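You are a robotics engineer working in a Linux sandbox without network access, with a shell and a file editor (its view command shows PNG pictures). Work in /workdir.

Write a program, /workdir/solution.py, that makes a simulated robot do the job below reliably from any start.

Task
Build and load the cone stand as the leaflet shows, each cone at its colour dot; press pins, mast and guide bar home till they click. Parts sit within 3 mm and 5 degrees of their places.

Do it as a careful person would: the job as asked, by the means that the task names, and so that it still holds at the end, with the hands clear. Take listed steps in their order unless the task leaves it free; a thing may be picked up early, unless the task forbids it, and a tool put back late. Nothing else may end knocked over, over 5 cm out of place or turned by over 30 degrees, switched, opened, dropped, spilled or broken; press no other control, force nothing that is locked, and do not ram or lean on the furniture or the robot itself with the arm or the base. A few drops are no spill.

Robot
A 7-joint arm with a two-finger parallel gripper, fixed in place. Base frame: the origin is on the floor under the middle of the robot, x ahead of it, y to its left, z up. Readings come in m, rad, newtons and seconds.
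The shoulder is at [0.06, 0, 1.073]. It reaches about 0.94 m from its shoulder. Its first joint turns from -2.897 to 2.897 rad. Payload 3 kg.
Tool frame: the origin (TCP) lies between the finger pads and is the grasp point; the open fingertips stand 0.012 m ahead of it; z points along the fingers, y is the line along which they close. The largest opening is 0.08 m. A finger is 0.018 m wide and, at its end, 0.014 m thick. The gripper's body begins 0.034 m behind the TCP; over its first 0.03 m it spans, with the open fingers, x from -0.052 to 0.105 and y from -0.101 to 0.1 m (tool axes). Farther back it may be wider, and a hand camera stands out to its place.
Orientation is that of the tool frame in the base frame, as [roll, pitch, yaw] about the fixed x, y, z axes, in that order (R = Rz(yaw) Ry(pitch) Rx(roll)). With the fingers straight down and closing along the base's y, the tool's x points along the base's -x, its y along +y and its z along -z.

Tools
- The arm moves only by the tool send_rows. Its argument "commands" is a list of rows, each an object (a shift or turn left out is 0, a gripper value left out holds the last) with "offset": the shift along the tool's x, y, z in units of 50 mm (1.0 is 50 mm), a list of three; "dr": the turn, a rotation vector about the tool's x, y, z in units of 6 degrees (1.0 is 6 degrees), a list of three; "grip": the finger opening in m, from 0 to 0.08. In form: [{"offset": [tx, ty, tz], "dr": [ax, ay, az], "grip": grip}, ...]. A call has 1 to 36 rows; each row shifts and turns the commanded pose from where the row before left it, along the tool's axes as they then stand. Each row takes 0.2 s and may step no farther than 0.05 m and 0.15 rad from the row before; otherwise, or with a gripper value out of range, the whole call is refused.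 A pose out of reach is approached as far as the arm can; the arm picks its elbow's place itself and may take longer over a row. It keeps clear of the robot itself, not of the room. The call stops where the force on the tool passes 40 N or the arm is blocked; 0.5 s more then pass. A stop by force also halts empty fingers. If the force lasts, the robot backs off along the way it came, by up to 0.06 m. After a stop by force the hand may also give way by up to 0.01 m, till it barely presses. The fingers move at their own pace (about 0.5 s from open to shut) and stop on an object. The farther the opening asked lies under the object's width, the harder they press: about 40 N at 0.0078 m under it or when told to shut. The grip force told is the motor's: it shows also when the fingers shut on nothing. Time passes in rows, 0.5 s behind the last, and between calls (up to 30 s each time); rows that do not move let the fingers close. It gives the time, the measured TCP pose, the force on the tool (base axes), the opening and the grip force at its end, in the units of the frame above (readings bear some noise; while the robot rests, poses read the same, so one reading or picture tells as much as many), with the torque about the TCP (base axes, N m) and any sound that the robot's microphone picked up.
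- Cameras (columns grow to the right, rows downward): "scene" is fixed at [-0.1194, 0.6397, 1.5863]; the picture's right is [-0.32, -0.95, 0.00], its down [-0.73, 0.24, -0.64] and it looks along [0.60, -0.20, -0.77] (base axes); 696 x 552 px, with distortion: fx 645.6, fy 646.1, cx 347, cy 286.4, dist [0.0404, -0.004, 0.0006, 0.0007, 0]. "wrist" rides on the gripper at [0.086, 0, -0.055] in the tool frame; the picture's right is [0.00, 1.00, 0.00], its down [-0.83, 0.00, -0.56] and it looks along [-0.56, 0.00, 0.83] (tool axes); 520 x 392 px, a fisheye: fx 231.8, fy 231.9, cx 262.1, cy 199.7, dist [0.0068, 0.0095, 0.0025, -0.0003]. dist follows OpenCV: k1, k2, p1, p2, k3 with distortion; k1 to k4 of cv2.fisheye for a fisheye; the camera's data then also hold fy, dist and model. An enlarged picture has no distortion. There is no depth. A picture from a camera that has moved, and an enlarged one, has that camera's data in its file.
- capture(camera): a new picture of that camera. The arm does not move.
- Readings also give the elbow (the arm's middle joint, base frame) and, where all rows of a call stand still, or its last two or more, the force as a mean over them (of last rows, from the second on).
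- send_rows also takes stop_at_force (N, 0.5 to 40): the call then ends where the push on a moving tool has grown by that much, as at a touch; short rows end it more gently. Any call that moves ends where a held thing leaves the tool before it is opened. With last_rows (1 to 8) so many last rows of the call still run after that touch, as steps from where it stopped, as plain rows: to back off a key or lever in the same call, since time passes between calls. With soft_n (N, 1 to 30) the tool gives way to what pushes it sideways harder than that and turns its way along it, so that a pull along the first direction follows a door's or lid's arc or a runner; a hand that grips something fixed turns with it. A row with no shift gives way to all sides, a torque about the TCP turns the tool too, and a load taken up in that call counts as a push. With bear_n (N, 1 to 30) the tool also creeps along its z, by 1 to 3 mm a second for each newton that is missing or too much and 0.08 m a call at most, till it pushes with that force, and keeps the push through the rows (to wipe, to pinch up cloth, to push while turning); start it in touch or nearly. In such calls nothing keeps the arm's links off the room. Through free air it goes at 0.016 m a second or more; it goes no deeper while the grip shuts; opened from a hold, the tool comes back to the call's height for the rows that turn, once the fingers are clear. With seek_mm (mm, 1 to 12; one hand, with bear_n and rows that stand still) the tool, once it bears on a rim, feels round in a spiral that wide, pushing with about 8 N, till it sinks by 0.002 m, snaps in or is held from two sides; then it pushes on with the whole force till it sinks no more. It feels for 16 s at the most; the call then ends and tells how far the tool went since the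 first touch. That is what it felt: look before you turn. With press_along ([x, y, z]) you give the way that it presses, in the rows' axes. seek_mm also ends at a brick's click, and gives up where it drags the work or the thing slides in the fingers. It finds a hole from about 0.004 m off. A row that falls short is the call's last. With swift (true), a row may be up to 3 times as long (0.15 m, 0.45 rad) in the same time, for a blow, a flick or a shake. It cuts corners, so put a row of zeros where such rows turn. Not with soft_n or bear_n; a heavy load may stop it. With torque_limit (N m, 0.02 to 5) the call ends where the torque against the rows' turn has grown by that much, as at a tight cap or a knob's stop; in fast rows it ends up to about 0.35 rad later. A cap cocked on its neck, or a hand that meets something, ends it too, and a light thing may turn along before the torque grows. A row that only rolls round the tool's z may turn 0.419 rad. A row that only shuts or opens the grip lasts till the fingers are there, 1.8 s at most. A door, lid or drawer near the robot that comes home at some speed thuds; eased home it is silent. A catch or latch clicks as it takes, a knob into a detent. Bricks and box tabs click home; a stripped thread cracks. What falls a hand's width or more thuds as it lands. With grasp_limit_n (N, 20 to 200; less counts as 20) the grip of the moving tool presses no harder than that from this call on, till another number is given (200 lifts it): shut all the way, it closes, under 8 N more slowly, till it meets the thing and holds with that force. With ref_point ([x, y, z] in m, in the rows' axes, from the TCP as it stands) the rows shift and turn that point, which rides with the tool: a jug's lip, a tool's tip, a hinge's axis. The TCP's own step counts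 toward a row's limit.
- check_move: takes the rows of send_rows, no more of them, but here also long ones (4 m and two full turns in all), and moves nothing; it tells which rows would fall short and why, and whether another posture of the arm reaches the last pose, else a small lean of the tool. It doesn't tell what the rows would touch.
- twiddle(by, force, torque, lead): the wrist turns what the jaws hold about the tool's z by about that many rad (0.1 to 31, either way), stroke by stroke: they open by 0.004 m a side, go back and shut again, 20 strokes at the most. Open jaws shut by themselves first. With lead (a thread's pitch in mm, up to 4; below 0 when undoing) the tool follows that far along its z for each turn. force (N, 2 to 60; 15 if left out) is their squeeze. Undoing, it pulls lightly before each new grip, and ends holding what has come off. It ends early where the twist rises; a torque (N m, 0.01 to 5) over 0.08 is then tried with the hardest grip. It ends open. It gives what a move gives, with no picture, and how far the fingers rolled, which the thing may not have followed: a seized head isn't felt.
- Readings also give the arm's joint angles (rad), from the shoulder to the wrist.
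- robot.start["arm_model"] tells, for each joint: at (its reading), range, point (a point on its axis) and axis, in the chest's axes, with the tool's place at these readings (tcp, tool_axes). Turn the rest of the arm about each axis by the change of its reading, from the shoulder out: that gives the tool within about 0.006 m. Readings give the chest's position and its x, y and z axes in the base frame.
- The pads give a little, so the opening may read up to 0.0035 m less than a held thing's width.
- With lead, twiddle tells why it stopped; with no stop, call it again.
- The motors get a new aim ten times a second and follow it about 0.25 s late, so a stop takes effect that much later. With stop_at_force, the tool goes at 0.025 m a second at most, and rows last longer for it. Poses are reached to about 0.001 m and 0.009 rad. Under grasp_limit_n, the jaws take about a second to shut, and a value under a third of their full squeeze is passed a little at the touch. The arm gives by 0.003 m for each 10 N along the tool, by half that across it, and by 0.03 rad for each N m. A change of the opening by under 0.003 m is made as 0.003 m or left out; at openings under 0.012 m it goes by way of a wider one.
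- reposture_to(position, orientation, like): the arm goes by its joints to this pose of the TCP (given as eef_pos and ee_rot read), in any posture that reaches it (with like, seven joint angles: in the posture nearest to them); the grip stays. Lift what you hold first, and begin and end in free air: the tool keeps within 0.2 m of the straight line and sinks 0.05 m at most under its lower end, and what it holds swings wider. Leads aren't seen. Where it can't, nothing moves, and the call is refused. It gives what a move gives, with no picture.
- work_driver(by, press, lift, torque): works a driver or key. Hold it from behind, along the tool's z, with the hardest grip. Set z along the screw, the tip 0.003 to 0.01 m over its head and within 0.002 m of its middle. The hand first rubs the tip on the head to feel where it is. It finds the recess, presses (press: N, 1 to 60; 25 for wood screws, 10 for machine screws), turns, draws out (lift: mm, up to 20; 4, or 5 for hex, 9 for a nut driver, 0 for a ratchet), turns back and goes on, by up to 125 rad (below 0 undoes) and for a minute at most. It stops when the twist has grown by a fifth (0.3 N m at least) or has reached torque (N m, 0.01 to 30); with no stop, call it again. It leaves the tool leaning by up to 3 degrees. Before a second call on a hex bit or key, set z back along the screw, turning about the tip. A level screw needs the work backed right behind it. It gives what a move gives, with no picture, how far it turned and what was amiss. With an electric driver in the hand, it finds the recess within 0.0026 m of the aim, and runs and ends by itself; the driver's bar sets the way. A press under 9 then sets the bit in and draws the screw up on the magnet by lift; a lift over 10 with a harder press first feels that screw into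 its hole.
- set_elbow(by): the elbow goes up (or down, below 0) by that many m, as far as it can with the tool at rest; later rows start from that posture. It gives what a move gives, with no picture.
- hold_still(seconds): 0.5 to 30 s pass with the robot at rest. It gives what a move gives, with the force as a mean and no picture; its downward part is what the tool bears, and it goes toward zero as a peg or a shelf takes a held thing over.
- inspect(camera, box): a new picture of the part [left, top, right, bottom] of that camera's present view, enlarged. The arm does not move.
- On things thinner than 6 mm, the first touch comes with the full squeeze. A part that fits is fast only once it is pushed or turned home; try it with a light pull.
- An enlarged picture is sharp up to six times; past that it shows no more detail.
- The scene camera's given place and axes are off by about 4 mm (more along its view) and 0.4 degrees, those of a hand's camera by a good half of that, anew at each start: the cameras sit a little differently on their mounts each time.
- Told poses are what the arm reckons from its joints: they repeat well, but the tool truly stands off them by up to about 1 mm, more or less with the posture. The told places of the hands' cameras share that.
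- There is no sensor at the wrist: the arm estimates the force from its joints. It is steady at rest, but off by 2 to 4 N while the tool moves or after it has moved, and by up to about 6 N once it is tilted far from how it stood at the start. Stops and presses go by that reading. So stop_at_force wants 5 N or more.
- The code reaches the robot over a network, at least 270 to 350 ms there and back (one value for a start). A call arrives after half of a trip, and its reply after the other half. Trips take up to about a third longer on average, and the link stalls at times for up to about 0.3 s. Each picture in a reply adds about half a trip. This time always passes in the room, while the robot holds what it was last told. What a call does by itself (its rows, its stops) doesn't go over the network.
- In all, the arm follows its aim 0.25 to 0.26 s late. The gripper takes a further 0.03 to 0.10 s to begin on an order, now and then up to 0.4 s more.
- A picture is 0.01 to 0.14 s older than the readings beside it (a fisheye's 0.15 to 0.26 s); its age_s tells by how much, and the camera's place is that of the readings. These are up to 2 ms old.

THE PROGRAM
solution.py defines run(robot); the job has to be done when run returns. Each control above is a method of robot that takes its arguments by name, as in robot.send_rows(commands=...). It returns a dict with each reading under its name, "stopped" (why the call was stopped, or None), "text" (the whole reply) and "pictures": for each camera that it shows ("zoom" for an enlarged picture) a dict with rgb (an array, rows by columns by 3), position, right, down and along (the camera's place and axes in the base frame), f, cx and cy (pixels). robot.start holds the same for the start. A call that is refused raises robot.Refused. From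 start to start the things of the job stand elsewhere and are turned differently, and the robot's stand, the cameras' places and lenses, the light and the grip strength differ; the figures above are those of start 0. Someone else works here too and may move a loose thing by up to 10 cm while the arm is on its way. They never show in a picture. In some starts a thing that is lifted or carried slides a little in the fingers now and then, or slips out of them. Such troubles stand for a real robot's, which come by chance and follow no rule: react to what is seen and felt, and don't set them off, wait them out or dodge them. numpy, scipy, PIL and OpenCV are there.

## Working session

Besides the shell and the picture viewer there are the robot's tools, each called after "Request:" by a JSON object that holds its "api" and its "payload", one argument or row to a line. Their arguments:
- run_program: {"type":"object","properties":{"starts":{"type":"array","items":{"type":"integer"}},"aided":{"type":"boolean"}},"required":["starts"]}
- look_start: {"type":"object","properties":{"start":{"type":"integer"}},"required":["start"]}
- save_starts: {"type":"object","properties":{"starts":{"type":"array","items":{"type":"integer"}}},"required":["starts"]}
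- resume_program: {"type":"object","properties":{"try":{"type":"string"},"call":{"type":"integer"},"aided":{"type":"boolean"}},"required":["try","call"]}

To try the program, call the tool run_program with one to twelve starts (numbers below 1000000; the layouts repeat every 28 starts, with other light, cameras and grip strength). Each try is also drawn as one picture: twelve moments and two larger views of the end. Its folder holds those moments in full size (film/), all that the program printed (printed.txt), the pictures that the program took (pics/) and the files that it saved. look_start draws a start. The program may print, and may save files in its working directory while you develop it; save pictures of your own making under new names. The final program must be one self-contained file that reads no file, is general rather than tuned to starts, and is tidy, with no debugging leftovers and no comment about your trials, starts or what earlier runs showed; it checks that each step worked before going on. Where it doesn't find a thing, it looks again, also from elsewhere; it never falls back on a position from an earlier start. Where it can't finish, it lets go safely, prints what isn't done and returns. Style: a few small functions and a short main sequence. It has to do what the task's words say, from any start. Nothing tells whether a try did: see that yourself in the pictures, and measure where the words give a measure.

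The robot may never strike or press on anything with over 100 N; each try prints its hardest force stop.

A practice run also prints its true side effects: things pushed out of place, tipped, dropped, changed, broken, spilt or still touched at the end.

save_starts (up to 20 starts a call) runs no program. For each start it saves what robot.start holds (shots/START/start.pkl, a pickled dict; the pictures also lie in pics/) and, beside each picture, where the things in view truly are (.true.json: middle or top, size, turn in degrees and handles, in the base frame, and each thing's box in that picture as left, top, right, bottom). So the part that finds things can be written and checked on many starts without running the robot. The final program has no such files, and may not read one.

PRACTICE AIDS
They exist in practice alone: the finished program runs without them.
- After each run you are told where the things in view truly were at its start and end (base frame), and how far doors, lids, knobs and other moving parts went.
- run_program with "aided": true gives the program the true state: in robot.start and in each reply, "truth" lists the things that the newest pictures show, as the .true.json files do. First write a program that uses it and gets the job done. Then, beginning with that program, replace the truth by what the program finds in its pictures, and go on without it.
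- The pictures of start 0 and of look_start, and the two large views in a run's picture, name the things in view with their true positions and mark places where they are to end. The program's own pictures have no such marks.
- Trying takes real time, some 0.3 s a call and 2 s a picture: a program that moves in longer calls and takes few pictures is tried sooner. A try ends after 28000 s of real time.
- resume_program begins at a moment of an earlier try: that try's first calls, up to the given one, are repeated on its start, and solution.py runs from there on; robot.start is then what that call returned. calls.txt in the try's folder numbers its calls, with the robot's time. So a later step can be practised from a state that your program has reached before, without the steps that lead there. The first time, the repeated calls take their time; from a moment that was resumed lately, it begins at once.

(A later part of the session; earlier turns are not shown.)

```bash
cd /workdir && cat src/90_job.py
```

```text
# ---------------------------------------------------------------- handling one part

TOUCH = 8  # newtons


def pinch(arm, kind):
    """Shut the fingers on a part; the tool's pose.  Felt would pinch its peg, so it is held as lightly as lifts it."""
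    down = arm.pose
    for opening in kind.squeezes:
        arm.grip(opening, 20 if opening else 200)
        tool = arm.measured
        if arm.holds(kind) and (not opening or arm.go(down.shifted(Z * 17 * MM)) and arm.holds(kind)):
            return tool
        note("  EMPTY", arm.opening)
        arm.grip(kind.opening)
        arm.ease(down, stop_at_force=TOUCH)
    raise Trouble("the fingers shut on nothing")


def sight(bench, part, above):
    """The part as close pictures show it: from over it and, where that leaves doubt, from the side too."""
    arm, kind = bench.arm, part.kind
    bench.travel(above, grip=kind.opening)
    views = arm.looks(part)
    seen, quality = refit(part, views, (3, 0.7), (1.5, 2), tries=6)
    if kind is BAR or quality < 0.8 * kind.clear:
        note("doubt", f"q {quality:.2f}")
        views += bench.side_looks(part, above)
        bench.travel(above)
        seen, quality = max((refit(one, views, (4, 4), (2, 2), tries=6) for one in (part, seen)), key=lambda one: one[1])
    note("pick", f"q {quality:.2f}", bench.base.inv.R @ (seen.middle - part.middle) * 1e3, angle(seen.pose.axis, part.pose.axis) / DEG)
    keep("pick", views, part, seen)
    if quality < 0.2:
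        raise Trouble("it is no longer where it was")
    if kind is PIN and not part.upright:
        other, other_quality = refit(seen.flipped, views, (3, 0.7), (1.5, 2), tries=6)
        return other if other_quality > quality + 0.02 else seen
    return seen


def pick(bench, part, grasp):
    """Look again at a part and take it; False if it is too far from where it was thought to be for this grasp."""
    arm, kind = bench.arm, part.kind
    note("PICK", tell(part), f"cost {grasp.cost:.2f} rise {grasp.rise * 1e3:.0f}", round(yaw_of((bench.base.inv @ grasp.pose).R) / DEG), round(angle(grasp.pose.axis, -Z) / DEG))
    rise = part.skin[:, 2].max() + 20 * MM - grasp.pose(np.concatenate(fingers(kind.opening)))[:, 2].min()
    seen = sight(bench, part, grasp.pose.shifted(Z * rise))
    if np.linalg.norm(seen.core - part.core, axis=1).max() > 6 * MM:
        note("REPLAN", tell(seen))
        part.pose = seen.pose
        return False
    goal = (grasp.pose.shifted(seen.middle - part.middle) if kind.round and part.upright
            else seen.pose @ part.pose.inv @ grasp.pose) @ Pose(-arm.centre)
    arm.go(Pose((*goal.p[:2], arm.pose.p[2]), goal.R))
    arm.go(goal.shifted(-Z * 3 * MM * (kind.thin and grasp.rise > 8 * MM)), stop_at_force=TOUCH)
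    if arm.measured.p[2] > goal.p[2] + 2.5 * MM:
        raise Trouble("the fingers met something")
    tool = pinch(arm, kind)
    note("grip", arm.opening, arm.reading["gripper_force"], (tool.p - goal.p) * 1e3)
    end = min(seen.ends, key=lambda one: np.linalg.norm(one.pose(Z * kind.grips[0][0]) - tool.p))
    bench.loose.remove(part)
    bench.load, bench.origin = Part(kind, squared(Part(kind, tool.inv @ end.pose)).pose.shifted(arm.centre)), tool
    return True


def in_hand(arm, load):
    """The load as pictures show it in the fingers, where it may have slid or turned."""
    kind, sway, pivot = load.kind, 6 if load.kind.round else 2.5, Pose(load.pose(Z * load.pose.inv.p[2]))
    if not arm.holds(kind):
        raise Trouble("it has slipped from the fingers")

    def near(pose, views, tries):
        """Neither the size of squashed felt nor the look along the guide bar tells how far off they are."""
        blind = kind is PAD or kind is BAR and abs(load.pose.R[1, 0]) < 0.5
        frame = arm.pose @ Pose(pivot.p, turn(Y * np.arctan(load.pose.axis[0] / load.pose.axis[2]) * blind))
        turns = (1.5, sway, 0) if kind.round else (0.3, sway, 0.5)
        return fit(kind.held or kind.shape, pose, views, frame, (0.1 if blind else 1.5, 0.5, 3), turns, tries=tries)

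    views = arm.looks(Part(kind, arm.pose @ load.pose))
    pose, quality = near(arm.pose @ load.pose, views, 12)
    q0 = quality
    if quality < 0.8 * kind.clear:
        slips = [arm.pose @ pivot.nudged(slip) @ pivot.inv @ load.pose
                 for slip in grid([0], [0], np.arange(-5, 11, 5) * MM, [0], np.arange(-60, 61, 2 * sway) * DEG, [0])]
        wide = [arm.look(np.concatenate([slip(kind.shape.at[::20]) for slip in slips]))]
        rough = max((near(slip, wide, 0) for slip in slips), key=lambda one: one[1])[0]
        views = arm.looks(Part(kind, rough))
        pose, quality = max((pose, quality), near(rough, views, 12), key=lambda one: one[1])
    new = Part(kind, arm.pose.inv @ pose)
    note("hand", f"q {q0:.2f} {quality:.2f}", (new.pose(Z * load.pose.inv.p[2]) - load.pose(Z * load.pose.inv.p[2])) * 1e3, (new.pose.p - load.pose.p) * 1e3, Rotation.from_matrix(new.pose.R @ load.pose.R.T).as_rotvec() / DEG, arm.opening, arm.reading["gripper_force"])
    keep("hand", views, Part(kind, arm.pose @ load.pose), Part(kind, pose))
    if quality < 0.2:
        raise Trouble("it is not to be seen in the fingers")
    if kind is PIN and quality > 0.8 * kind.clear:
        arm.centre = new.pose(Z * new.pose.inv.p[2]) * Y
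    return new


def hover(bench, seat, height):
    """Carry the load to some height over its seat and see how it sits in the fingers; the plan to release it."""
    for _ in range(3):
        planned, release = bench.load, plan_release(bench.arm.joints, bench.relief(), bench.load, seat, 6 * MM)
        if release.pose is None:
            raise Trouble("there is no room to set it down")
        bench.travel(release.pose.shifted(seat.pose.axis * height * seat.upright + Z * (20 * MM - release.rise * bool(height))))
        bench.load = in_hand(bench.arm, planned)
        if angle(planned.pose.axis, bench.load.pose.axis) < 6 * DEG:
            return release
    raise Trouble("it keeps turning in the fingers")


def aligned(tool, load, target):
    """The tool pose, turned as little as can be, that brings the load to the target."""
    now = tool @ load.pose
    R = swing(now.axis, target.pose.axis) @ now.R
    if not load.kind.round:
        R = max((target.pose.R @ spin.R for spin in load.kind.spins), key=lambda other: np.trace(other.T @ R))
    return Pose(target.pose.p, R) @ load.pose.inv


def held_well(load):
    """Whether the fingers close on a part's axis, rather than holding it by their very tips."""
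    return np.linalg.norm(load.pose.inv.p[:2]) < 6 * MM


def insert(bench, target):
    """Line the load up over the target by sight and lower it with a light touch; the tool's pose once it is in."""
    arm, kind, up = bench.arm, target.kind, target.pose.axis
    entry = kind.entry - kind.seat
    for reach in (3, 5, 7):
        rise = hover(bench, target, entry).rise
        seated, arm.clicked = aligned(arm.pose, bench.load, target), False
        arm.settle(seated.shifted(up * (entry + 8 * MM)))
        arm.ease(seated.shifted(up * (rise or -2 * MM)), stop_at_force=TOUCH)
        if kind is not PAD and abs(arm.measured.p[2] - seated.p[2] - entry) < 3 * MM:
            arm.feel(-up, reach)
            note("seek", arm.reading["stopped"])
        note("down", f"{(arm.measured.p[2] - seated.p[2]) * 1e3:.1f} of {rise * 1e3:.1f}", (bench.base.inv.R @ (arm.measured(bench.load.pose.p) - target.pose.p))[:2] * 1e3, arm.reading["ft_force"], arm.clicked, round(yaw_of((bench.base.inv @ seated).R) / DEG), round(angle(seated.axis, -Z) / DEG))
        if arm.measured.p[2] - seated.p[2] < kind.slide + (12 if held_well(bench.load) else 7) * MM:
            return Pose(arm.measured.p, seated.R)
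    raise Trouble("it does not go in")


def press(arm, seated):
    """Push down harder and harder, making up for how the arm bends, till it clicks."""
    for _ in range(9):
        straight = Pose((*seated.p[:2], arm.measured.p[2]), seated.R)
        arm.go((straight @ arm.measured.inv @ arm.pose).shifted(-Z * 3 * MM))
        note("press", (arm.measured.p - seated.p) * 1e3, arm.reading["ft_force"], arm.clicked)
        if arm.clicked:
            break
    arm.go(Pose((*seated.p[:2], arm.measured.p[2]), seated.R))


def let_go(bench):
    """Open the fingers and lift them clear; from under the guide bar they are drawn back first."""
    arm, kind = bench.arm, bench.load.kind
    arm.grip(max(kind.opening, arm.opening + 0.01))
    bench.load = None
    back = arm.pose.shifted(-arm.pose.axis * 0.03 * (kind is BAR))
    arm.go(back, Pose((*back.p[:2], arm.pose.p[2] + 0.06), back.R))


def check(bench, target):
    """See where the part that was just let go at the target has come to rest."""
    views = [bench.arm.look(target.skin)]
    if target.kind is MAST and target.planted:
        views += bench.side_looks(target, bench.arm.pose)
    seen, quality = refit(target, views, (0.3 if target.planted else 2, 1), (2, 2), tries=6)
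    note("check", f"q {quality:.2f}", bench.base.inv.R @ (seen.pose.p - target.pose.p) * 1e3, bench.base.inv.R @ seen.pose.axis / DEG)
    keep("check", views, target, seen)
    if quality < 0.2:
        raise Trouble("it is not where it was put")
    bench.loose.append(seen)
    bench.suspects = [seen]
    return seen


def fit_part(bench, part, grasp, target):
    """Take a part to its target.  One that is held by the very fingertips is left to be pressed with a new grip."""
    bench.suspects = [part, target]
    if not pick(bench, part, grasp):
        return
    seated = insert(bench, target)
    if part.kind.clicks and held_well(bench.load):
        press(bench.arm, seated)
    let_go(bench)
    if not check(bench, target).sits_at(target) and (bench.arm.clicked or not part.kind.clicks):
        raise Trouble("it does not sit right")


def move_part(bench, part, grasp, spot):
    """Take a part to a free spot and lower it till it touches."""
    arm = bench.arm
    bench.suspects = [part, spot]
    if not pick(bench, part, grasp):
        return
    rise = hover(bench, spot, 0).rise
    down = aligned(arm.pose, bench.load, spot).shifted(Z * max(rise - 4 * MM, -2 * MM))
    arm.go(down.shifted(Z * 20 * MM))
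    arm.go(down, stop_at_force=TOUCH)
    arm.go(arm.measured)
    let_go(bench)
    check(bench, spot)
    bench.loose[-1] = levelled(bench.loose[-1], bench.base)


def put_back(bench):
    """If the fingers still hold something, lower it where it was taken and let go."""
    arm = bench.arm
    if bench.load and arm.holds(bench.load.kind):
        with suppress(Trouble):
            bench.travel(bench.origin.shifted(Z * 35 * MM))
        arm.go(Pose((*arm.pose.p[:2], bench.origin.p[2]), arm.pose.R), stop_at_force=TOUCH)
        let_go(bench)
    bench.load = None


# ---------------------------------------------------------------- making room

def easy(part):
    """The most that a plan for a part should cost."""
    return 2.5 if part.upright else 10


def due(bench, kind):
    """The targets of the jobs up to the first one for a kind of part."""
    return [bench.target(*job) for job in bench.jobs[:[kind for kind, _ in bench.jobs].index(kind) + 1]]


def onward(bench, part, place):
    """The grasp that would take a loose part from some place to its target, once that is due."""
    *earlier, target = due(bench, part.kind)
    return plan_grasp(bench.arm.joints, bench.relief([*earlier, place], without=[part]), place, target)


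def within_reach(bench, part, without):
    """A tool pose that would lift a part from where it is if some others were gone."""
    relief = bench.relief([part], without)
    return next(filter(None, (plan_hold(bench.arm.joints, relief, hold).pose for hold in holds(part, part))), None)


def set_aside(bench, part, keep_clear=()):
    """Move a part to a free spot from which it can go on easily, standing if that can be done."""
    room = bench.relief(due(bench, part.kind)[:-1], without=[part])
    for points in keep_clear:
        room.add(points)
    can_lie = not part.upright if part.kind is BAR else part.kind is not PAD
    for lying in itertools.compress((False, True), (not part.kind.sunk, can_lie)):
        spots = [(onward(bench, part, spot).cost, spot) for spot in itertools.islice(free_spots(room, part, lying), 5 + 15 * lying)]
        for cost, spot in sorted(spots, key=lambda one: np.round(one[0])):
            grasp = plan_grasp(bench.arm.joints, bench.relief(), part, spot)
            if grasp.pose and cost < easy(spot):
                move_part(bench, part, grasp, spot)
                return True
    return False


def push(bench, part, start, end):
    """Push a part along with shut fingers, and see where it went."""
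    arm, shift = bench.arm, end.p - start.p
    bench.suspects = [part, Part(part.kind, part.pose.shifted(shift))]
    note("PUSH", tell(part), bench.base.inv.R @ shift * 1e3, (bench.base.inv @ start).p * 1e3, round(yaw_of((bench.base.inv @ start).R) / DEG), round(angle(start.axis, -Z) / DEG))
    bench.travel(start.shifted(Z * 0.04), grip=0)
    arm.look(part.skin)
    arm.settle(start.shifted(Z * 0.04))
    if arm.go(start, stop_at_force=TOUCH):
        arm.go(start.shifted(shift + unit(shift) * 7 * MM), stop_at_force=TOUCH)
    note("pushed", (bench.base.inv @ arm.measured).p * 1e3, arm.reading["stopped"])
    arm.go(arm.pose.shifted(Z * 0.03 - unit(shift) * 4 * MM))
    bench.search()


def plan_shove(bench, part, without):
    """The tool poses that push a part from a wall or a post and then take it.  What may roll is pushed lengthwise."""
    relief, along, flat = bench.relief(without=[part, *without]), unit((part.core[-1] - part.core[0]) * (1, 1, 0)), part.kind in (PAD, HOLDER)
    if part.lying or part.kind is BAR:
        ways = [sign * way for way in (bench.base.R[:, 0], along) if abs(way @ along) > 0.75 for sign in (1, -1)]
    else:
        ways = [bench.base.R @ turn(Z * bearing * DEG) @ X for bearing in range(0, 360 * flat, 45)]
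    inner = part.core[3:-3] if part.kind.thin else 0.85 * part.skin[::10] + 0.15 * part.middle
    for distance, way in itertools.product(np.arange(0.04, 0.3, 0.02), ways):
        moved = Part(part.kind, part.pose.shifted(way * distance))
        clear = relief.lift(np.concatenate(dotted(inner, inner + way * distance, 3 * MM)), 0) < 0
        level = abs(relief.lift(moved.middle[None], 0) - relief.lift(part.middle[None], 0)) < 2 * MM
        start = clear and level and plan_push(bench.arm.joints, relief, part, way * distance)
        grasp = start and within_reach(bench, moved, [part, *without])
        if grasp:
            return [start, start.shifted(way * distance), grasp]
    return []


def dig_out(bench, part):
    """Push a part to where it can be taken, or set aside the nearest loose part that keeps the hand from it."""
    poses, gone = plan_shove(bench, part, []), []
    if poses:
        push(bench, part, *poses[:2])
        return True
    for other in sorted(bench.loose, key=lambda other: np.linalg.norm(other.middle - part.middle))[1:13]:
        grasp = within_reach(bench, part, [*gone, other])
        poses = [grasp] * 2 if grasp else plan_shove(bench, part, [*gone, other])
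        if not poses:
            gone.append(other)
        elif set_aside(bench, other, [pose(hand(part.kind.opening)) for pose in poses + bench.arm.joints.line(*poses[:2])]):
            return True
    return False


def make_way(bench, parts):
    """Help on one of some parts that cannot go straight to their targets; False if there is no way to."""
    stuck = [part for part in parts if not within_reach(bench, part, [])]
    return any(set_aside(bench, part) for part in parts if part not in stuck) or any(dig_out(bench, part) for part in stuck)


# ---------------------------------------------------------------- the job

def book(bench, jobs):
    """Strike off a job whose part sits at its place and, where it has to, has clicked.  Note how pins and mast lean."""
    for part, (kind, post) in itertools.product(bench.loose, jobs):
        if part.sits_at(bench.target(kind, post)) and (bench.arm.clicked or not kind.clicks):
            bench.loose.remove(part)
            bench.fitted[kind, post], bench.arm.clicked = part, False
            if kind.sunk:
                foot, pose = bench.posts[post].p, max(part.ends, key=lambda end: end.pose.axis[2]).pose
                bench.posts[post] = Pose(foot, swing(pose.axis, pose(Z * kind.length) - foot) @ pose.R)
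            return True
    return False


def install(bench, jobs):
    """Work on the handiest of some jobs.  A part that has fallen on the base would be in the way, so it goes first."""
    targets, relief = [bench.target(*job) for job in jobs], bench.relief()
    parts = [part for part in bench.loose if part.kind in dict(jobs)]
    parts = [part for part in parts if (np.abs(bench.base.inv(part.core)[:, :2]) < (0.15, 0.03)).all(1).any()] or parts
    plans = [(part, plan_grasp(bench.arm.joints, relief, part, target), target) for part in parts
             for target in [min((one for one in targets if one.kind is part.kind), key=lambda one: not same_place(part, one))]]
    part, grasp, target = min(plans, key=lambda plan: plan[1].cost, default=(None, NO_CHOICE, None))
    if grasp.cost < 10 or not make_way(bench, parts):
        if grasp.pose is None:
            bench.suspects = parts
            raise Trouble("it is not in sight and within reach")
        fit_part(bench, part, grasp, target)


def advance(bench):
    """Take one step; True if a job is done.  The cones and the mast would shut the guide bar in, so it is freed first."""
    jobs = [job for job in bench.jobs if job[0].shape is bench.jobs[0][0].shape]
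    if book(bench, jobs):
        return True
    bars = [part for part in bench.loose if part.kind is BAR and len(jobs) == 4 and jobs[0][0] in CONES]
    if not make_way(bench, [bar for bar in bars if onward(bench, bar, bar).cost > easy(bar)]):
        install(bench, jobs)
    return False


def do_next_job(bench):
    """Keep at it till one more part is fitted.  After any trouble the hand is emptied and the table searched."""
    troubles, upset = [], False
    for _ in range(25):
        try:
            if upset:
                put_back(bench)
                bench.search()
            upset = False
            if advance(bench):
                return
        except (Trouble, bench.arm.robot.Refused) as trouble:
            note("TROUBLE", trouble)
            troubles, upset = [*troubles, str(trouble)], True
            if len(troubles) > 9 or troubles.count(str(trouble)) > 4:
                break
    raise Trouble(f"{bench.jobs[0][0].name}: " + "; ".join(dict.fromkeys(troubles or ["it does not go home"])))


def run(robot):
    bench = Bench(robot)
    try:
        bench.take_stock()
        while bench.jobs:
            do_next_job(bench)
        bench.travel(bench.base @ PERCH)
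        print("The stand is built and loaded.")
    except Exception as trouble:
        note("END", traceback.format_exc())
        put_back(bench)
        print(f"Stopped ({trouble}). Not fitted:", ", ".join(kind.name for kind, _ in bench.jobs) or "see above")
```

```bash
cd /workdir && cat build.sh w/dbg.py w/inj.py w/dev.py w/sub.py w/t47.py w/t38.py; ls; ls w | head -100
```

```text
#!/bin/sh
cd /workdir; cat src/[0-9]*.py "$@" > solution.py


import pickle, traceback
np.set_printoptions(precision=1,suppress=True,linewidth=200)
_N=[0]; _B=[None]; _DROP=[None]; _RNG=[None]; _LEFT=[0]
_INJECT={}; _MOST=0
def note(*a):
    with open('notes.txt','a') as f: print(f'[{_N[0]}]',*[round(x,4) if isinstance(x,float) else x for x in a],file=f)
def tell(p):
    b=_B[0].base
    return p.kind.name[:4].strip()+'(%.0f,%.0f,%.0f|%.0f^%.0f)'%(*b.inv(p.middle)*1e3,angle(p.pose.axis,Z)/DEG,np.arctan2(*(b.R.T@p.pose.R@p.kind.long_way)[1::-1])/DEG)
def _cold(x):
    if isinstance(x,View): return ('view',dict(x.__dict__,told=(x.told.p,x.told.R),pose=(x.pose.p,x.pose.R),blurs={},rgb=cv2.imencode('.png',x.rgb)[1],hidden=np.packbits(x.hidden),shape=x.hidden.shape))
    if isinstance(x,Pose): return ('pose',(x.p,x.R))
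    if isinstance(x,Part): return ('part',(x.kind.name,x.pose.p,x.pose.R))
    if isinstance(x,(list,tuple)): return ('list',[_cold(y) for y in x])
    return ('raw',x)
def keep(tag,*a):
    with open('log.pkl','ab') as f: pickle.dump((tag,_N[0],_cold(a)),f)
_init=Bench.__init__
def _new(s,r): _init(s,r); _B[0]=s
Bench.__init__=_new
_pick=pick
def pick(bench,part,grasp):
    _DROP[0]=None
    if not _pick(bench,part,grasp): return False
    if _LEFT[0]>0 and _RNG[0].random()<_INJECT.get(part.kind.name.split()[-1],0): _DROP[0]=int(_RNG[0].integers(2,12)); _LEFT[0]-=1
    return True
class _Spy:
    def __init__(s,r): s.r=r; s.start=r.start; s.Refused=r.Refused
    def __getattr__(s,name):
        def call(**k):
            drop=name=='send_rows' and _DROP[0] is not None
            if drop:
                rows=[dict(r) for r in k['commands']]; i=min(_DROP[0],len(rows)-1); _DROP[0]=None
                rows[i]['grip']=min(_B[0].arm.opening+0.014,0.08); k=dict(commands=rows[:i+2]); note('  INJECT',i,'of',len(rows))
            r=getattr(s.r,name)(**k); _N[0]+=1
            if drop: r=dict(r,stopped='injected',gripper_force=0.0)
            if r.get('stopped') and 'as was asked' not in r['stopped']: note('  STOPPED',r['stopped'][:200])
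            if r.get('heard'): note('  HEARD',r['heard'])
            for key in r:
                if 'reach' in key: note('  REACH',key,r[key])
            if 'joint angles' in r: keep('q',name,list(r['joint angles']),list(r['eef_pos']),list(r['ee_rot']),r['gripper_width'],r['gripper_force'],r['time_s'])
            if r.get('truth'): keep('truth',str(r['truth']))
            return r
        return call
_advance=advance
def advance(b):
    keep('state',b.loose,list(b.fitted.values()),[(k.name,i) for k,i in b.jobs],b.posts,b.arm.mount,b.base,b.stations,b.arm.offset,b.arm.pose,b.arm.clicked,b.suspects)
    return _advance(b)
_stock=Bench.take_stock
def _take(b):
    _stock(b); keep('start',{k:v for k,v in b.arm.robot.start.items() if k!='truth'},b.furniture)
Bench.take_stock=_take
_SEED=[0]
_run=run
def run(robot):
    _RNG[0]=np.random.default_rng(int(robot.start['pictures']['wrist']['rgb'].sum())+_SEED[0]); _LEFT[0]=_MOST
    try: _run(_Spy(robot))
    except Exception: print(traceback.format_exc()[-900:])
_INJECT=dict(pin=0.08,pad=0.05,holder=0.1,cone=0.2,mast=0.7,bar=0.55); _MOST=4
import glob,pickle,sys,json,time
sys.path.insert(0,'/workdir/w')
from mont import mont
for _f in sorted(glob.glob('/workdir/src/[0-9]*.py')): exec(compile(open(_f).read(),_f,'exec'))
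np.set_printoptions(precision=4,suppress=True,linewidth=170)
def draw(view,items,scale=1):
    im=cv2.resize(view.rgb[...,::-1],None,fx=scale,fy=scale,interpolation=cv2.INTER_CUBIC).copy()
    for it in items:
        edges,pose=it[:2]; col=it[2] if len(it)>2 else (0,255,0)
        at,n=outline(edges,pose,view)
        for u in (view.pixels(at)+0.5)*scale-0.5: cv2.circle(im,tuple(np.round(u*16).astype(int).tolist()),10,col,-1,cv2.LINE_AA,4)
    return im
def thaw(d):
    v=View.__new__(View); v.__dict__.update(d); v.told=Pose(*d['told']); v.pose=v.told; v.blurs={}; return v
def survey(n,run='009'):
    D=pickle.load(open(f'runs/{run}_start{n}/log.pkl','rb'))
    V={t:thaw(d) for t,d,w in D['log']}; guess=Pose(*D['base'])
    S=[(v,m[1]) for t,v in V.items() if t.startswith('base') for m in [find_marks(v,0.77)] if m]
    base,mount,err=measure_base(guess,S)
    for v in V.values():
        v.pose=v.told.nudged(mount)
        if v.model=='fisheye':
            r,c=np.indices(v.hidden.shape); v.hidden[np.hypot(c-v.centre[0],r-v.centre[1])>1.08*v.f[0]]=1
        for b in [PALM,*fingers(0.08)]: v.hide((v.told@LENS.inv)(b))
    return V,base,mount,err,S
def truth(n):
    T=json.load(open(f'shots/{n%28}/pics/000_scene.true.json'))['things']+json.load(open(f'shots/{n%28}/pics/000_wrist.true.json'))['things']
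    return list({tuple(t['centre']):t for t in T}.values())
KINDS={k.name:k for k in COUNTS}
def note(*a): print(*a)
def keep(*a): pass
BASE=[None]
def tell(p): return p.kind.name[:4].strip()+'(%.0f,%.0f,%.0f|%.0f^%.0f)'%(*BASE[0].inv(p.middle)*1e3,angle(p.pose.axis,Z)/DEG,np.arctan2(*(BASE[0].R.T@p.pose.R@p.kind.long_way)[1::-1])/DEG)
def _warm(x):
    t,d=x
    if t=='view':
        v=View.__new__(View); v.__dict__.update(d); v.told=Pose(*d['told']); v.pose=Pose(*d['pose']); v.rgb=cv2.imdecode(d['rgb'],1); v.hidden=np.unpackbits(d['hidden'])[:d['shape'][0]*d['shape'][1]].reshape(d['shape']); v.blurs={}; return v
    if t=='pose': return Pose(*d)
    if t=='part': return Part(KINDS[d[0]],Pose(*d[1:]))
    if t=='list': return [_warm(y) for y in d]
    return d
def log(run,tags=None):
    f=open(glob.glob(f'runs/{run}/log.pkl')[0],'rb')
    while True:
        try: t,n,a=pickle.load(f)
        except EOFError: return
        if tags is None or t in tags: yield (t,n,*_warm(a))
def realign(old,view):
    """an old picture as if taken from the place of a new one (for logs whose stations differ)"""
    rows, cols = np.indices(view.hidden.shape)
    flat=(np.stack([cols,rows],-1)-view.centre)/view.f
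    t=np.linalg.norm(flat,axis=-1,keepdims=True)
    ray=np.concatenate([np.sinc(t/np.pi)*flat,np.cos(t)],-1)@view.pose.R.T
    pts=view.pose.p+ray*np.clip((0.76-view.pose.p[2])/np.minimum(ray[...,2:],-0.2),0,1)
    return lambda im: sample(im,np.stack([cols,rows],-1)+old.pixels(pts)-view.pixels(pts))
def true_at(run,n,base):
    T={}
    for t,m,s in log(run,['truth']):
        if n-13<=m<=n:
            for th in eval(s): T[th['name'],tuple(np.round(np.array(th['centre'])/0.004))]=th
    return [(th['name'],base.inv(th['centre'])*1e3,th.get('tilt')) for th in T.values()]
def fitted_at(run,n): return [b for t,m,v,a,b in log(run,['check']) if m<=n]
def sub(path,pairs):
    s=open(path).read()
    for a,b in pairs:
        if isinstance(a,tuple):
            i=s.index(a[0]); j=s.index(a[1],i) if a[1] else len(s); s=s[:i]+b+s[j:]
        else:
            assert a in s,(path,a); s=s.replace(a,b)
    open(path,'w').write(s)
exec(open('w/dev.py').read())
from scipy.optimize import minimize
def bar(w=12,h=10,c=2.5,z=21.6,L=130,sw=19.4,sd=15.4,sh=17,ri=4.4,ro=5.9,rt=0.7,rz=31.7,pitch=5):
    return joined(solid(oblong(w,h,c),[(0,-L),(1,-L),(1,L),(0,L)],Pose(Z*z*MM,np.c_[Y,Z,X]),pitch*MM),
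      solid(oblong(sw,sd),[(0,0),(1,0),(1,sh),(0,sh)],pitch=MM),
      *(solid(ROUND[::3],[(ri,rt),(ri,-rt),(ro,-rt),(ro,rt),(ri,rt),(ri,-rt)],Pose(hole+Z*rz*MM,np.c_[Z,X,Y])) for hole in HOLES))
if __name__=='__main__' and 't47' in sys.argv[0]:
  S=bar(); ims=[]; out=[]
  for run in ('037_start118','037_start119'):
    t,n,vs,a,b=[x for x in log(run,['pick']) if x[3].kind is BAR][-1]; t0=time.time()
    piv=Pose(Z*0.0216); R=[]
    for roll,al in grid((60,90,120,-60,-90,-120),np.arange(-40,41,10)):
        g=b.pose@piv.nudged(np.array([al*MM,0,0,roll*DEG,0,0]))@piv.inv
        R.append((*fit(S,g,vs,g@piv,(5,4,4),(12,1,1),0.4*MM),roll,al))
    R.sort(key=lambda r:-r[1]); print([(round(r[1],2),r[2],r[3]) for r in R[:6]],time.time()-t0)
    p,q=fit(S,R[0][0],vs,R[0][0]@piv,(2,2,2),(4,.5,.5),tries=8); print(q,angle(p.axis,Z)/DEG)
    out.append((run,n,p.p,p.R)); ims+=[draw(v,[(S,p)],1.5) for v in (vs[1],vs[3],vs[2])]
  pickle.dump(out,open('w/lyingbar.pkl','wb')); mont(ims,'w/a.png',3,0.85)
# offline: plan on from a logged state
exec(open('w/t33.py').read())
def _jobs(b,fitted,jobs):
    K={k.name:k for k in COUNTS}; b.fitted={(p.kind,min(range(5),key=lambda i:np.linalg.norm(b.target(p.kind,i).middle-p.middle))):p for p in fitted}
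    rank=lambda j:[PIN.shape is j[0].shape,j[0] is PAD,j[0] is HOLDER,j[0] in CONES,j[0] is MAST,j[0] is BAR].index(True)
    b.leaflet=sorted(list(b.fitted)+[(K[k],i) for k,i in jobs],key=rank)
def restored(run,call):
    class R: pass
    r=R(); st=next(log(run,['start'])); r.start=st[2]; b=Bench(r); b.furniture=st[3]
    S=[x for x in log(run,['state']) if x[1]==call][-1]
    b.loose,fitted,jobs,b.posts,b.arm.mount,b.base,b.stations,b.arm.offset,b.arm.pose,b.arm.clicked,b.suspects=S[2:]
    _jobs(b,fitted,jobs); BASE[0]=b.base
    return b
if sys.argv[0].endswith('t38.py'):
    b=restored(sys.argv[1],int(sys.argv[2])); t0=time.time(); print(*map(tell,b.loose)); print(finish(b),'%.0fs'%(time.time()-t0),*['\n    '+l for l in LOG])
build.sh
old
pics
runs
shots
solution.py
src
start0
w
a.png
a1.png
acc.py
b.png
ba.py
ba2.py
c.png
dbg.py
dev.py
e1.py
e10.py
e11.py
e12.py
e2.py
e3.py
e4.py
e5.py
e6.py
e7.py
e9.py
ev.py
inj.py
lib0.py
lyingbar.pkl
m.png
m10.py
m11.py
m12.py
m13.py
m14.py
m15.py
m16.py
m5.py
m6.py
m7.py
m8.py
m9.py
meas.py
meas2.py
meas3.py
meas4.py
mkres.py
mont.py
mount0.npy
nov.py
o1.txt
o2.txt
o3.txt
p1.py
p2.py
p3.py
q.py
res.py
show.py
stock28.pkl
stock29.pkl
stock30.pkl
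stock31.pkl
stock33.pkl
stock36.pkl
stock37.pkl
stock40.pkl
stock41.pkl
sub.py
t1.py
t10.py
t11.py
t12.py
t13.py
t14.py
t15.py
t16.py
t17.py
t18.py
t19.py
t2.py
t20.py
t3.py
t30.py
t31.py
t32.py
t33.py
t34.py
t35.py
t36.py
t37.py
t38.py
t39.py
t4.py
t40.py
t41.py
t42.py
t43.py
t44.py
t45.py
t46.py
t47.py
t48.py
t49.py
t5.py
```

```bash
cd /workdir && cp -r src old/src_037 && cat w/t48.py w/t33.py w/t34.py w/show.py w/ev.py w/mkres.py w/res.py; ls runs | tail -40
```

```text
exec(open('w/t47.py').read().split("if __name__")[0])
D=[]
for run,n,p,R in pickle.load(open('w/lyingbar.pkl','rb')):
    D.append([[x for x in log(run,['pick']) if x[1]==n][0][2],Pose(p,R)])
for run in ('036_start68','036_start95','036_start114'):
    D+=[[x[2],x[4].pose] for x in log(run,['pick']) if x[3].kind is BAR]
P=dict(w=12,h=8,c=1.5,z=21,L=130,sw=19.2,sd=15.2,sh=16,ri=4.3,ro=5.8,rt=0.7,rz=30.3); piv=Pose(Z*0.021)
def score(P,move=False):
    S=bar(**P); Q=[]
    for d in D:
        p,q=fit(S,d[1],d[0],d[1]@piv,(.7,.7,.7),(2,.2,.2),0.2*MM,tries=3*move); Q.append(q)
        if move: d[1]=p
    return np.average(Q,weights=[3,3]+[1]*(len(D)-2)),Q
for step in (0.8,0.5,0.3,0.2):
    best,Q=score(P,True); best=score(P)[0]
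    for k in P:
        for s in (1,-1):
            while True:
                T=dict(P); T[k]=round(T[k]+s*step*(2 if k=='L' else 1),2)
                if T['rt']<0.2 or T['c']<0.1 or T['ro']-T['ri']<0.5: break
                q=score(T)[0]
                if q>best+0.001: best,P=q,T
                else: break
    print(round(best,3),P,np.round(Q,2),flush=True)
S=bar(**P); score(P,True)
base=next(log('036_start68',['survey']))[3]; print(base.inv(D[2][1].p)*1e3,base.inv(D[3][1].p)*1e3)
mont([draw(v,[(S,d[1])],1.3) for d in D[:3] for v in (d[0][1],d[0][3])],'w/a.png',3,0.9)
# offline: stock and the whole plan, with moves that always work
exec(open('w/dev.py').read())
import os
start=pickle.load(open('shots/0/start.pkl','rb')); LOG=[]
def fake(bench,part,grasp,seat):
    J=bench.arm.joints; rel=bench.relief(); g=grasp.pose
    route(J,rel,bench.arm.pose,g,hand(.08),0.1)
    end=min(part.ends,key=lambda e:np.linalg.norm(e.pose(Z*part.kind.grips[0][0])-g.p))
    load=squared(Part(part.kind,g.inv@end.pose)); bench.loose.remove(part); rel=bench.relief()
    r=plan_release(J,rel,load,seat)
    if r.pose is None: raise Trouble('no room after squaring')
    route(J,rel,g,r.pose,np.r_[hand(part.kind.width),load.skin],TABLE); bench.arm.pose=r.pose
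    d=lambda c:f'yaw{yaw_of((bench.base.inv@c.pose).R)/DEG:.0f} tilt{angle(c.pose.axis,-Z)/DEG:.0f} up{c.rise*1e3:.0f}'
    if grasp.cost>1.5 or not any(same_place(seat,bench.target(part.kind,i)) for i in range(5)): LOG.append(f'{tell(part)}->{tell(seat)} c{grasp.cost:.1f} {d(grasp)} | {d(r)}')
    bench.loose.append(Part(seat.kind,seat.pose)); bench.arm.clicked=np.linalg.norm(load.pose.inv.p[:2])<6*MM
fit_part=move_part=fake
def push(bench,part,start,end):
    shift=end.p-start.p
    LOG.append(f'push {tell(part)} by {np.round(bench.base.inv.R@shift*1e3)} yaw{yaw_of((bench.base.inv@start).R)/DEG:.0f} tilt{angle(start.axis,-Z)/DEG:.0f}')
    part.pose=part.pose.shifted(shift)
def _search(s): raise Trouble('search')
Bench.search=_search; Bench.travel=lambda s,g:None
note=lambda *a:None
def stocked(n):
    class R: pass
    r=R(); r.start=start; b=Bench(r); f=f'w/stock{n}.pkl'
    if not os.path.exists(f):
        V,base,mount,err,S=survey(n); vs=[V[f'fish{i}'] for i in range(6)]; BASE[0]=b.base=base
        b.measure=lambda g:vs; globals()['base_guesses']=lambda arm:[base]
        b.take_stock()
        pickle.dump(((base.p,base.R),b.furniture,[(p.kind.name,p.pose.p,p.pose.R) for p in b.loose],[(k.name,i) for k,i in b.jobs]),open(f,'wb'))
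    base,b.furniture,loose,jobs=pickle.load(open(f,'rb')); BASE[0]=b.base=Pose(*base)
    b.loose=[Part(KINDS[k],Pose(p,R)) for k,p,R in loose]; b.leaflet=[(KINDS[k],i) for k,i in jobs]; b.posts=[b.base@Pose(p) for p in (*HOLES,SOCKET)]
    return b
def finish(b,until=0):
    try:
        while len(b.jobs)>until:
            for _ in range(20):
                if advance(b): break
            else: return 'LOOP'
        return 'ok'
    except Trouble as t: return f'FAIL {b.jobs[0][0].name} {t}'
if __name__=='__main__' and sys.argv[0].endswith('t33.py'):
  for n in map(int,sys.argv[1:]):
    t0=time.time(); b=stocked(n); LOG.clear(); print(n,len(b.loose),[tell(p) for p in b.loose if not p.upright],finish(b),'%.0fs'%(time.time()-t0),*['\n    '+l for l in LOG],flush=True)
# offline: random drops. t34.py KIND SEED COUNT
exec(open('w/t33.py').read())
name,seed,count=sys.argv[1],int(sys.argv[2]),int(sys.argv[3]); only=list(map(int,sys.argv[4:]))
def fits(b,rel,p,level):
    return rel.lift(p.skin,0)<0.8*MM and rel.lift(p.middle[None],0)>level-b.base.inv(p.middle)[2]-MM
res=[]
for i in only or range(count):
    rng=np.random.default_rng(seed*1000+i); n=rng.choice([28,29,30,31,33,36,37,40,41]); b=stocked(n)
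    idx=[j for j,(k,_) in enumerate(b.jobs) if k.name.endswith(name)]; nth=rng.choice(idx)
    for k,post in b.jobs[:nth]:
        b.loose.remove([p for p in b.loose if p.kind is k][rng.integers(sum(p.kind is k for p in b.loose))]); b.fitted[k,post]=b.target(k,post)
    kind=b.jobs[0][0]
    if kind in (*CONES,MAST,BAR):
        bar=[p for p in b.loose if p.kind is BAR][0]; bar.pose=b.base@Pose((.21,-.12,BOARD))
    old=[p for p in b.loose if p.kind is kind][0]; b.loose.remove(old); rel=b.relief(); tgt=b.target(*b.jobs[0])
    while True:
        t=rng.random(); c=b.base.inv(old.middle*t+tgt.middle*(1-t))+rng.normal(size=3)*0.035; level=rng.choice([0,BOARD,BOARD,TABLE]); yaw=rng.uniform(0,2*np.pi)
        if rng.random()<0.25: yaw=rng.choice([0,np.pi])+rng.normal()*0.02
        lean={HOLDER:98,**dict.fromkeys(CONES,94)}.get(kind,90)
        if kind is PAD or (kind is HOLDER and rng.random()<0.25): lean=rng.choice([0,180])
        R=turn(Z*yaw)@turn(Y*lean*DEG)
        if kind is MAST and rng.random()<.7: R=R@turn(Z*np.pi/2)
        if kind is BAR: R=turn(Z*yaw)@turn(X*rng.choice([97,-97])*DEG)
        p=Part(kind,b.base@Pose((*c[:2],0),R)@Pose(-Z*kind.length/2)); p.pose=p.pose.shifted(Z*(level-b.base.inv(p.skin)[:,2].min()))
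        if not fits(b,rel,p,level) or b.base.inv(p.middle)[1]<-0.19: continue
        if kind.round and p.lying and rng.random()<0.6:
            way=unit(np.cross(Z,p.pose.axis))*rng.choice([-1,1])
            for _ in range(60):
                q=Part(kind,p.pose.shifted(way*MM))
                if not fits(b,rel,q,level): break
                p=q
        break
    p=levelled(p,b.base); b.loose.append(p); LOG.clear(); t0=time.time(); s=tell(p)
    if os.environ.get('BARE'): b.loose=[x for x in b.loose if x.kind is kind]
    r=finish(b,len(b.jobs)-(idx[-1]-nth+1)); res.append(r=='ok')
    print(i,n,f'fitted {nth-idx[0]}',s,r[:40],'%.0fs'%(time.time()-t0),' ; '.join(l if only else l.split('|')[0][:4]+(l.split(' by')[1] if 'push' in l else '') for l in LOG),flush=True)
print(name,sum(res),'of',len(res))
# show.py RUN tags calls... : overlays (red = guess, green = fit)
exec(open('w/dev.py').read())
run,tags=sys.argv[1],sys.argv[2].split(','); calls=list(map(int,sys.argv[3:])); ims=[]
for t,n,vs,a,b in log(run,tags):
    if not calls or n in calls:
        im=draw(vs[0],[(a.kind.shape,a.pose,(0,0,255)),(b.kind.shape,b.pose)]); cv2.putText(im,f'{t} {n}',(5,20),0,0.7,(255,255,0),2); ims.append(im)
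mont(ims,'w/a.png',3 if len(ims)<=6 else 4,1 if len(ims)<=6 else 0.8)
# ev.py RUN... : the troubles and what followed
import sys,glob,re
for pre in sys.argv[1:]:
  for d in sorted(glob.glob(f'runs/{pre}*')):
    L=open(d+'/notes.txt').read().replace(' \n      ','\n@').split('\n'); print('==',d[5:],open(d+'/printed.txt').read()[-60:].strip()); pick=''; seen=set(); odd=False
    for l in L:
        if 'PICK' in l:
            pick=l; m=re.search(r'\|(\d+)\^.*cost (\S+)',l); odd=int(m[1])>3 or float(m[2])>3
            if odd: print('  ',l)
        elif 'INJECT' in l or 'left the tool' in l: print('  ',pick.split(' cost')[0] if not odd else '',re.sub(r'\s+',' ',l)[:45])
        elif l.startswith('@'):
            q=float(l.split()[-1]); key=re.sub(r'\d\b','',l.split('->')[1].split('^')[0])
            if q>0.28 and key not in seen: print('        ',l[1:])
            seen.add(key)
        elif 'TROUBLE' in l and 'stopped on' not in l: print('  ',l[:60])
        elif ('STOPPED' in l and 'injected' not in l and 'sank' not in l) or 'REACH' in l: print('  ',l[:110])
        elif odd and re.search(r'\] (pick|grip|hand|down|check|seek)',l): print('      ',l[:125])
# mkres.py RUN [CALL 'python'] : list the states, or build a resume program
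import sys,pickle,base64,zlib,subprocess
f=open(f'runs/{sys.argv[1]}/log.pkl','rb'); L={}; S=[]
while True:
    try: t,n,a=pickle.load(f)
    except EOFError: break
    if t in('start','survey'): L.setdefault(t,a)
    if t=='state':
        S.append((n,len(a[1][2][1]),a[1][2][1][0][1][0][1][:4]))
        if len(sys.argv)>2 and n==int(sys.argv[2]): L[t]=a
if len(sys.argv)<3: print(*{n:f'{n}:{k}{c}' for n,c,k in S}.values()); sys.exit()
assert 'state' in L
open('w/_r.py','w').write(f"_CALL={sys.argv[2]}\n_BLOB={base64.b64encode(zlib.compress(pickle.dumps(L)))!r}\n"+(sys.argv[3] if len(sys.argv)>3 else '')+'\n')
subprocess.run(['./build.sh','w/dbg.py','w/res.py','w/_r.py'])

def _warm(x):
    t,d=x
    if t=='view':
        v=View.__new__(View); v.__dict__.update(d); v.told=Pose(*d['told']); v.pose=Pose(*d['pose']); v.rgb=cv2.imdecode(d['rgb'],1); v.hidden=np.unpackbits(d['hidden'])[:d['shape'][0]*d['shape'][1]].reshape(d['shape']); v.blurs={}; return v
    if t=='pose': return Pose(*d)
    if t=='part': return Part({k.name:k for k in COUNTS}[d[0]],Pose(*d[1:]))
    if t=='list': return [_warm(y) for y in d]
    return d
def _jobs(b,fitted,jobs):
    K={k.name:k for k in COUNTS}; b.fitted={(p.kind,min(range(5),key=lambda i:np.linalg.norm(b.target(p.kind,i).middle-p.middle))):p for p in fitted}
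    rank=lambda j:[PIN.shape is j[0].shape,j[0] is PAD,j[0] is HOLDER,j[0] in CONES,j[0] is MAST,j[0] is BAR].index(True)
    b.leaflet=sorted(list(b.fitted)+[(K[k],i) for k,i in jobs],key=rank)
def run(robot):
    import base64,zlib
    L={t:_warm(a) for t,a in pickle.loads(zlib.decompress(base64.b64decode(_BLOB))).items()}
    spy=_Spy(robot); spy.start=L['start'][0]; _N[0]=_CALL; _RNG[0]=np.random.default_rng(_SEED[0]); _LEFT[0]=_MOST
    def restore(b):
        b.loose,fitted,jobs,b.posts,b.arm.mount,b.base,b.stations,b.arm.offset,b.arm.pose,b.arm.clicked,b.suspects=L['state']
        _jobs(b,fitted,jobs); b.furniture=L['start'][1]
        views=L['survey'][0]; b.first_sight=[tints(v,b.base) for v in views]
        keep('survey',views,b.base); keep('start',*L['start'])
        b.arm.reading=robot.start if 'eef_pos' in robot.start else spy.hold_still(seconds=0.5)
        _HOOK(b)
    Bench.take_stock=restore
    try: _run(spy)
    except Exception: print(traceback.format_exc()[-900:])
def _HOOK(b): pass
019_start39
019_start40
019_start57
020_start29
021_start29
022_start29
023_start29
024_start29
025_start29
026_start29
027_start29
028_start29
029_start29
030_start28
031_start28
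032_start28
033_start28
034_start29
035_start61
035_start64
035_start66
035_start67
035_start68
035_start69
035_start85
035_start86
036_start114
036_start61
036_start68
036_start69
036_start85
036_start95
037_start112
037_start113
037_start115
037_start116
037_start118
037_start119
037_start121
037_start122
```

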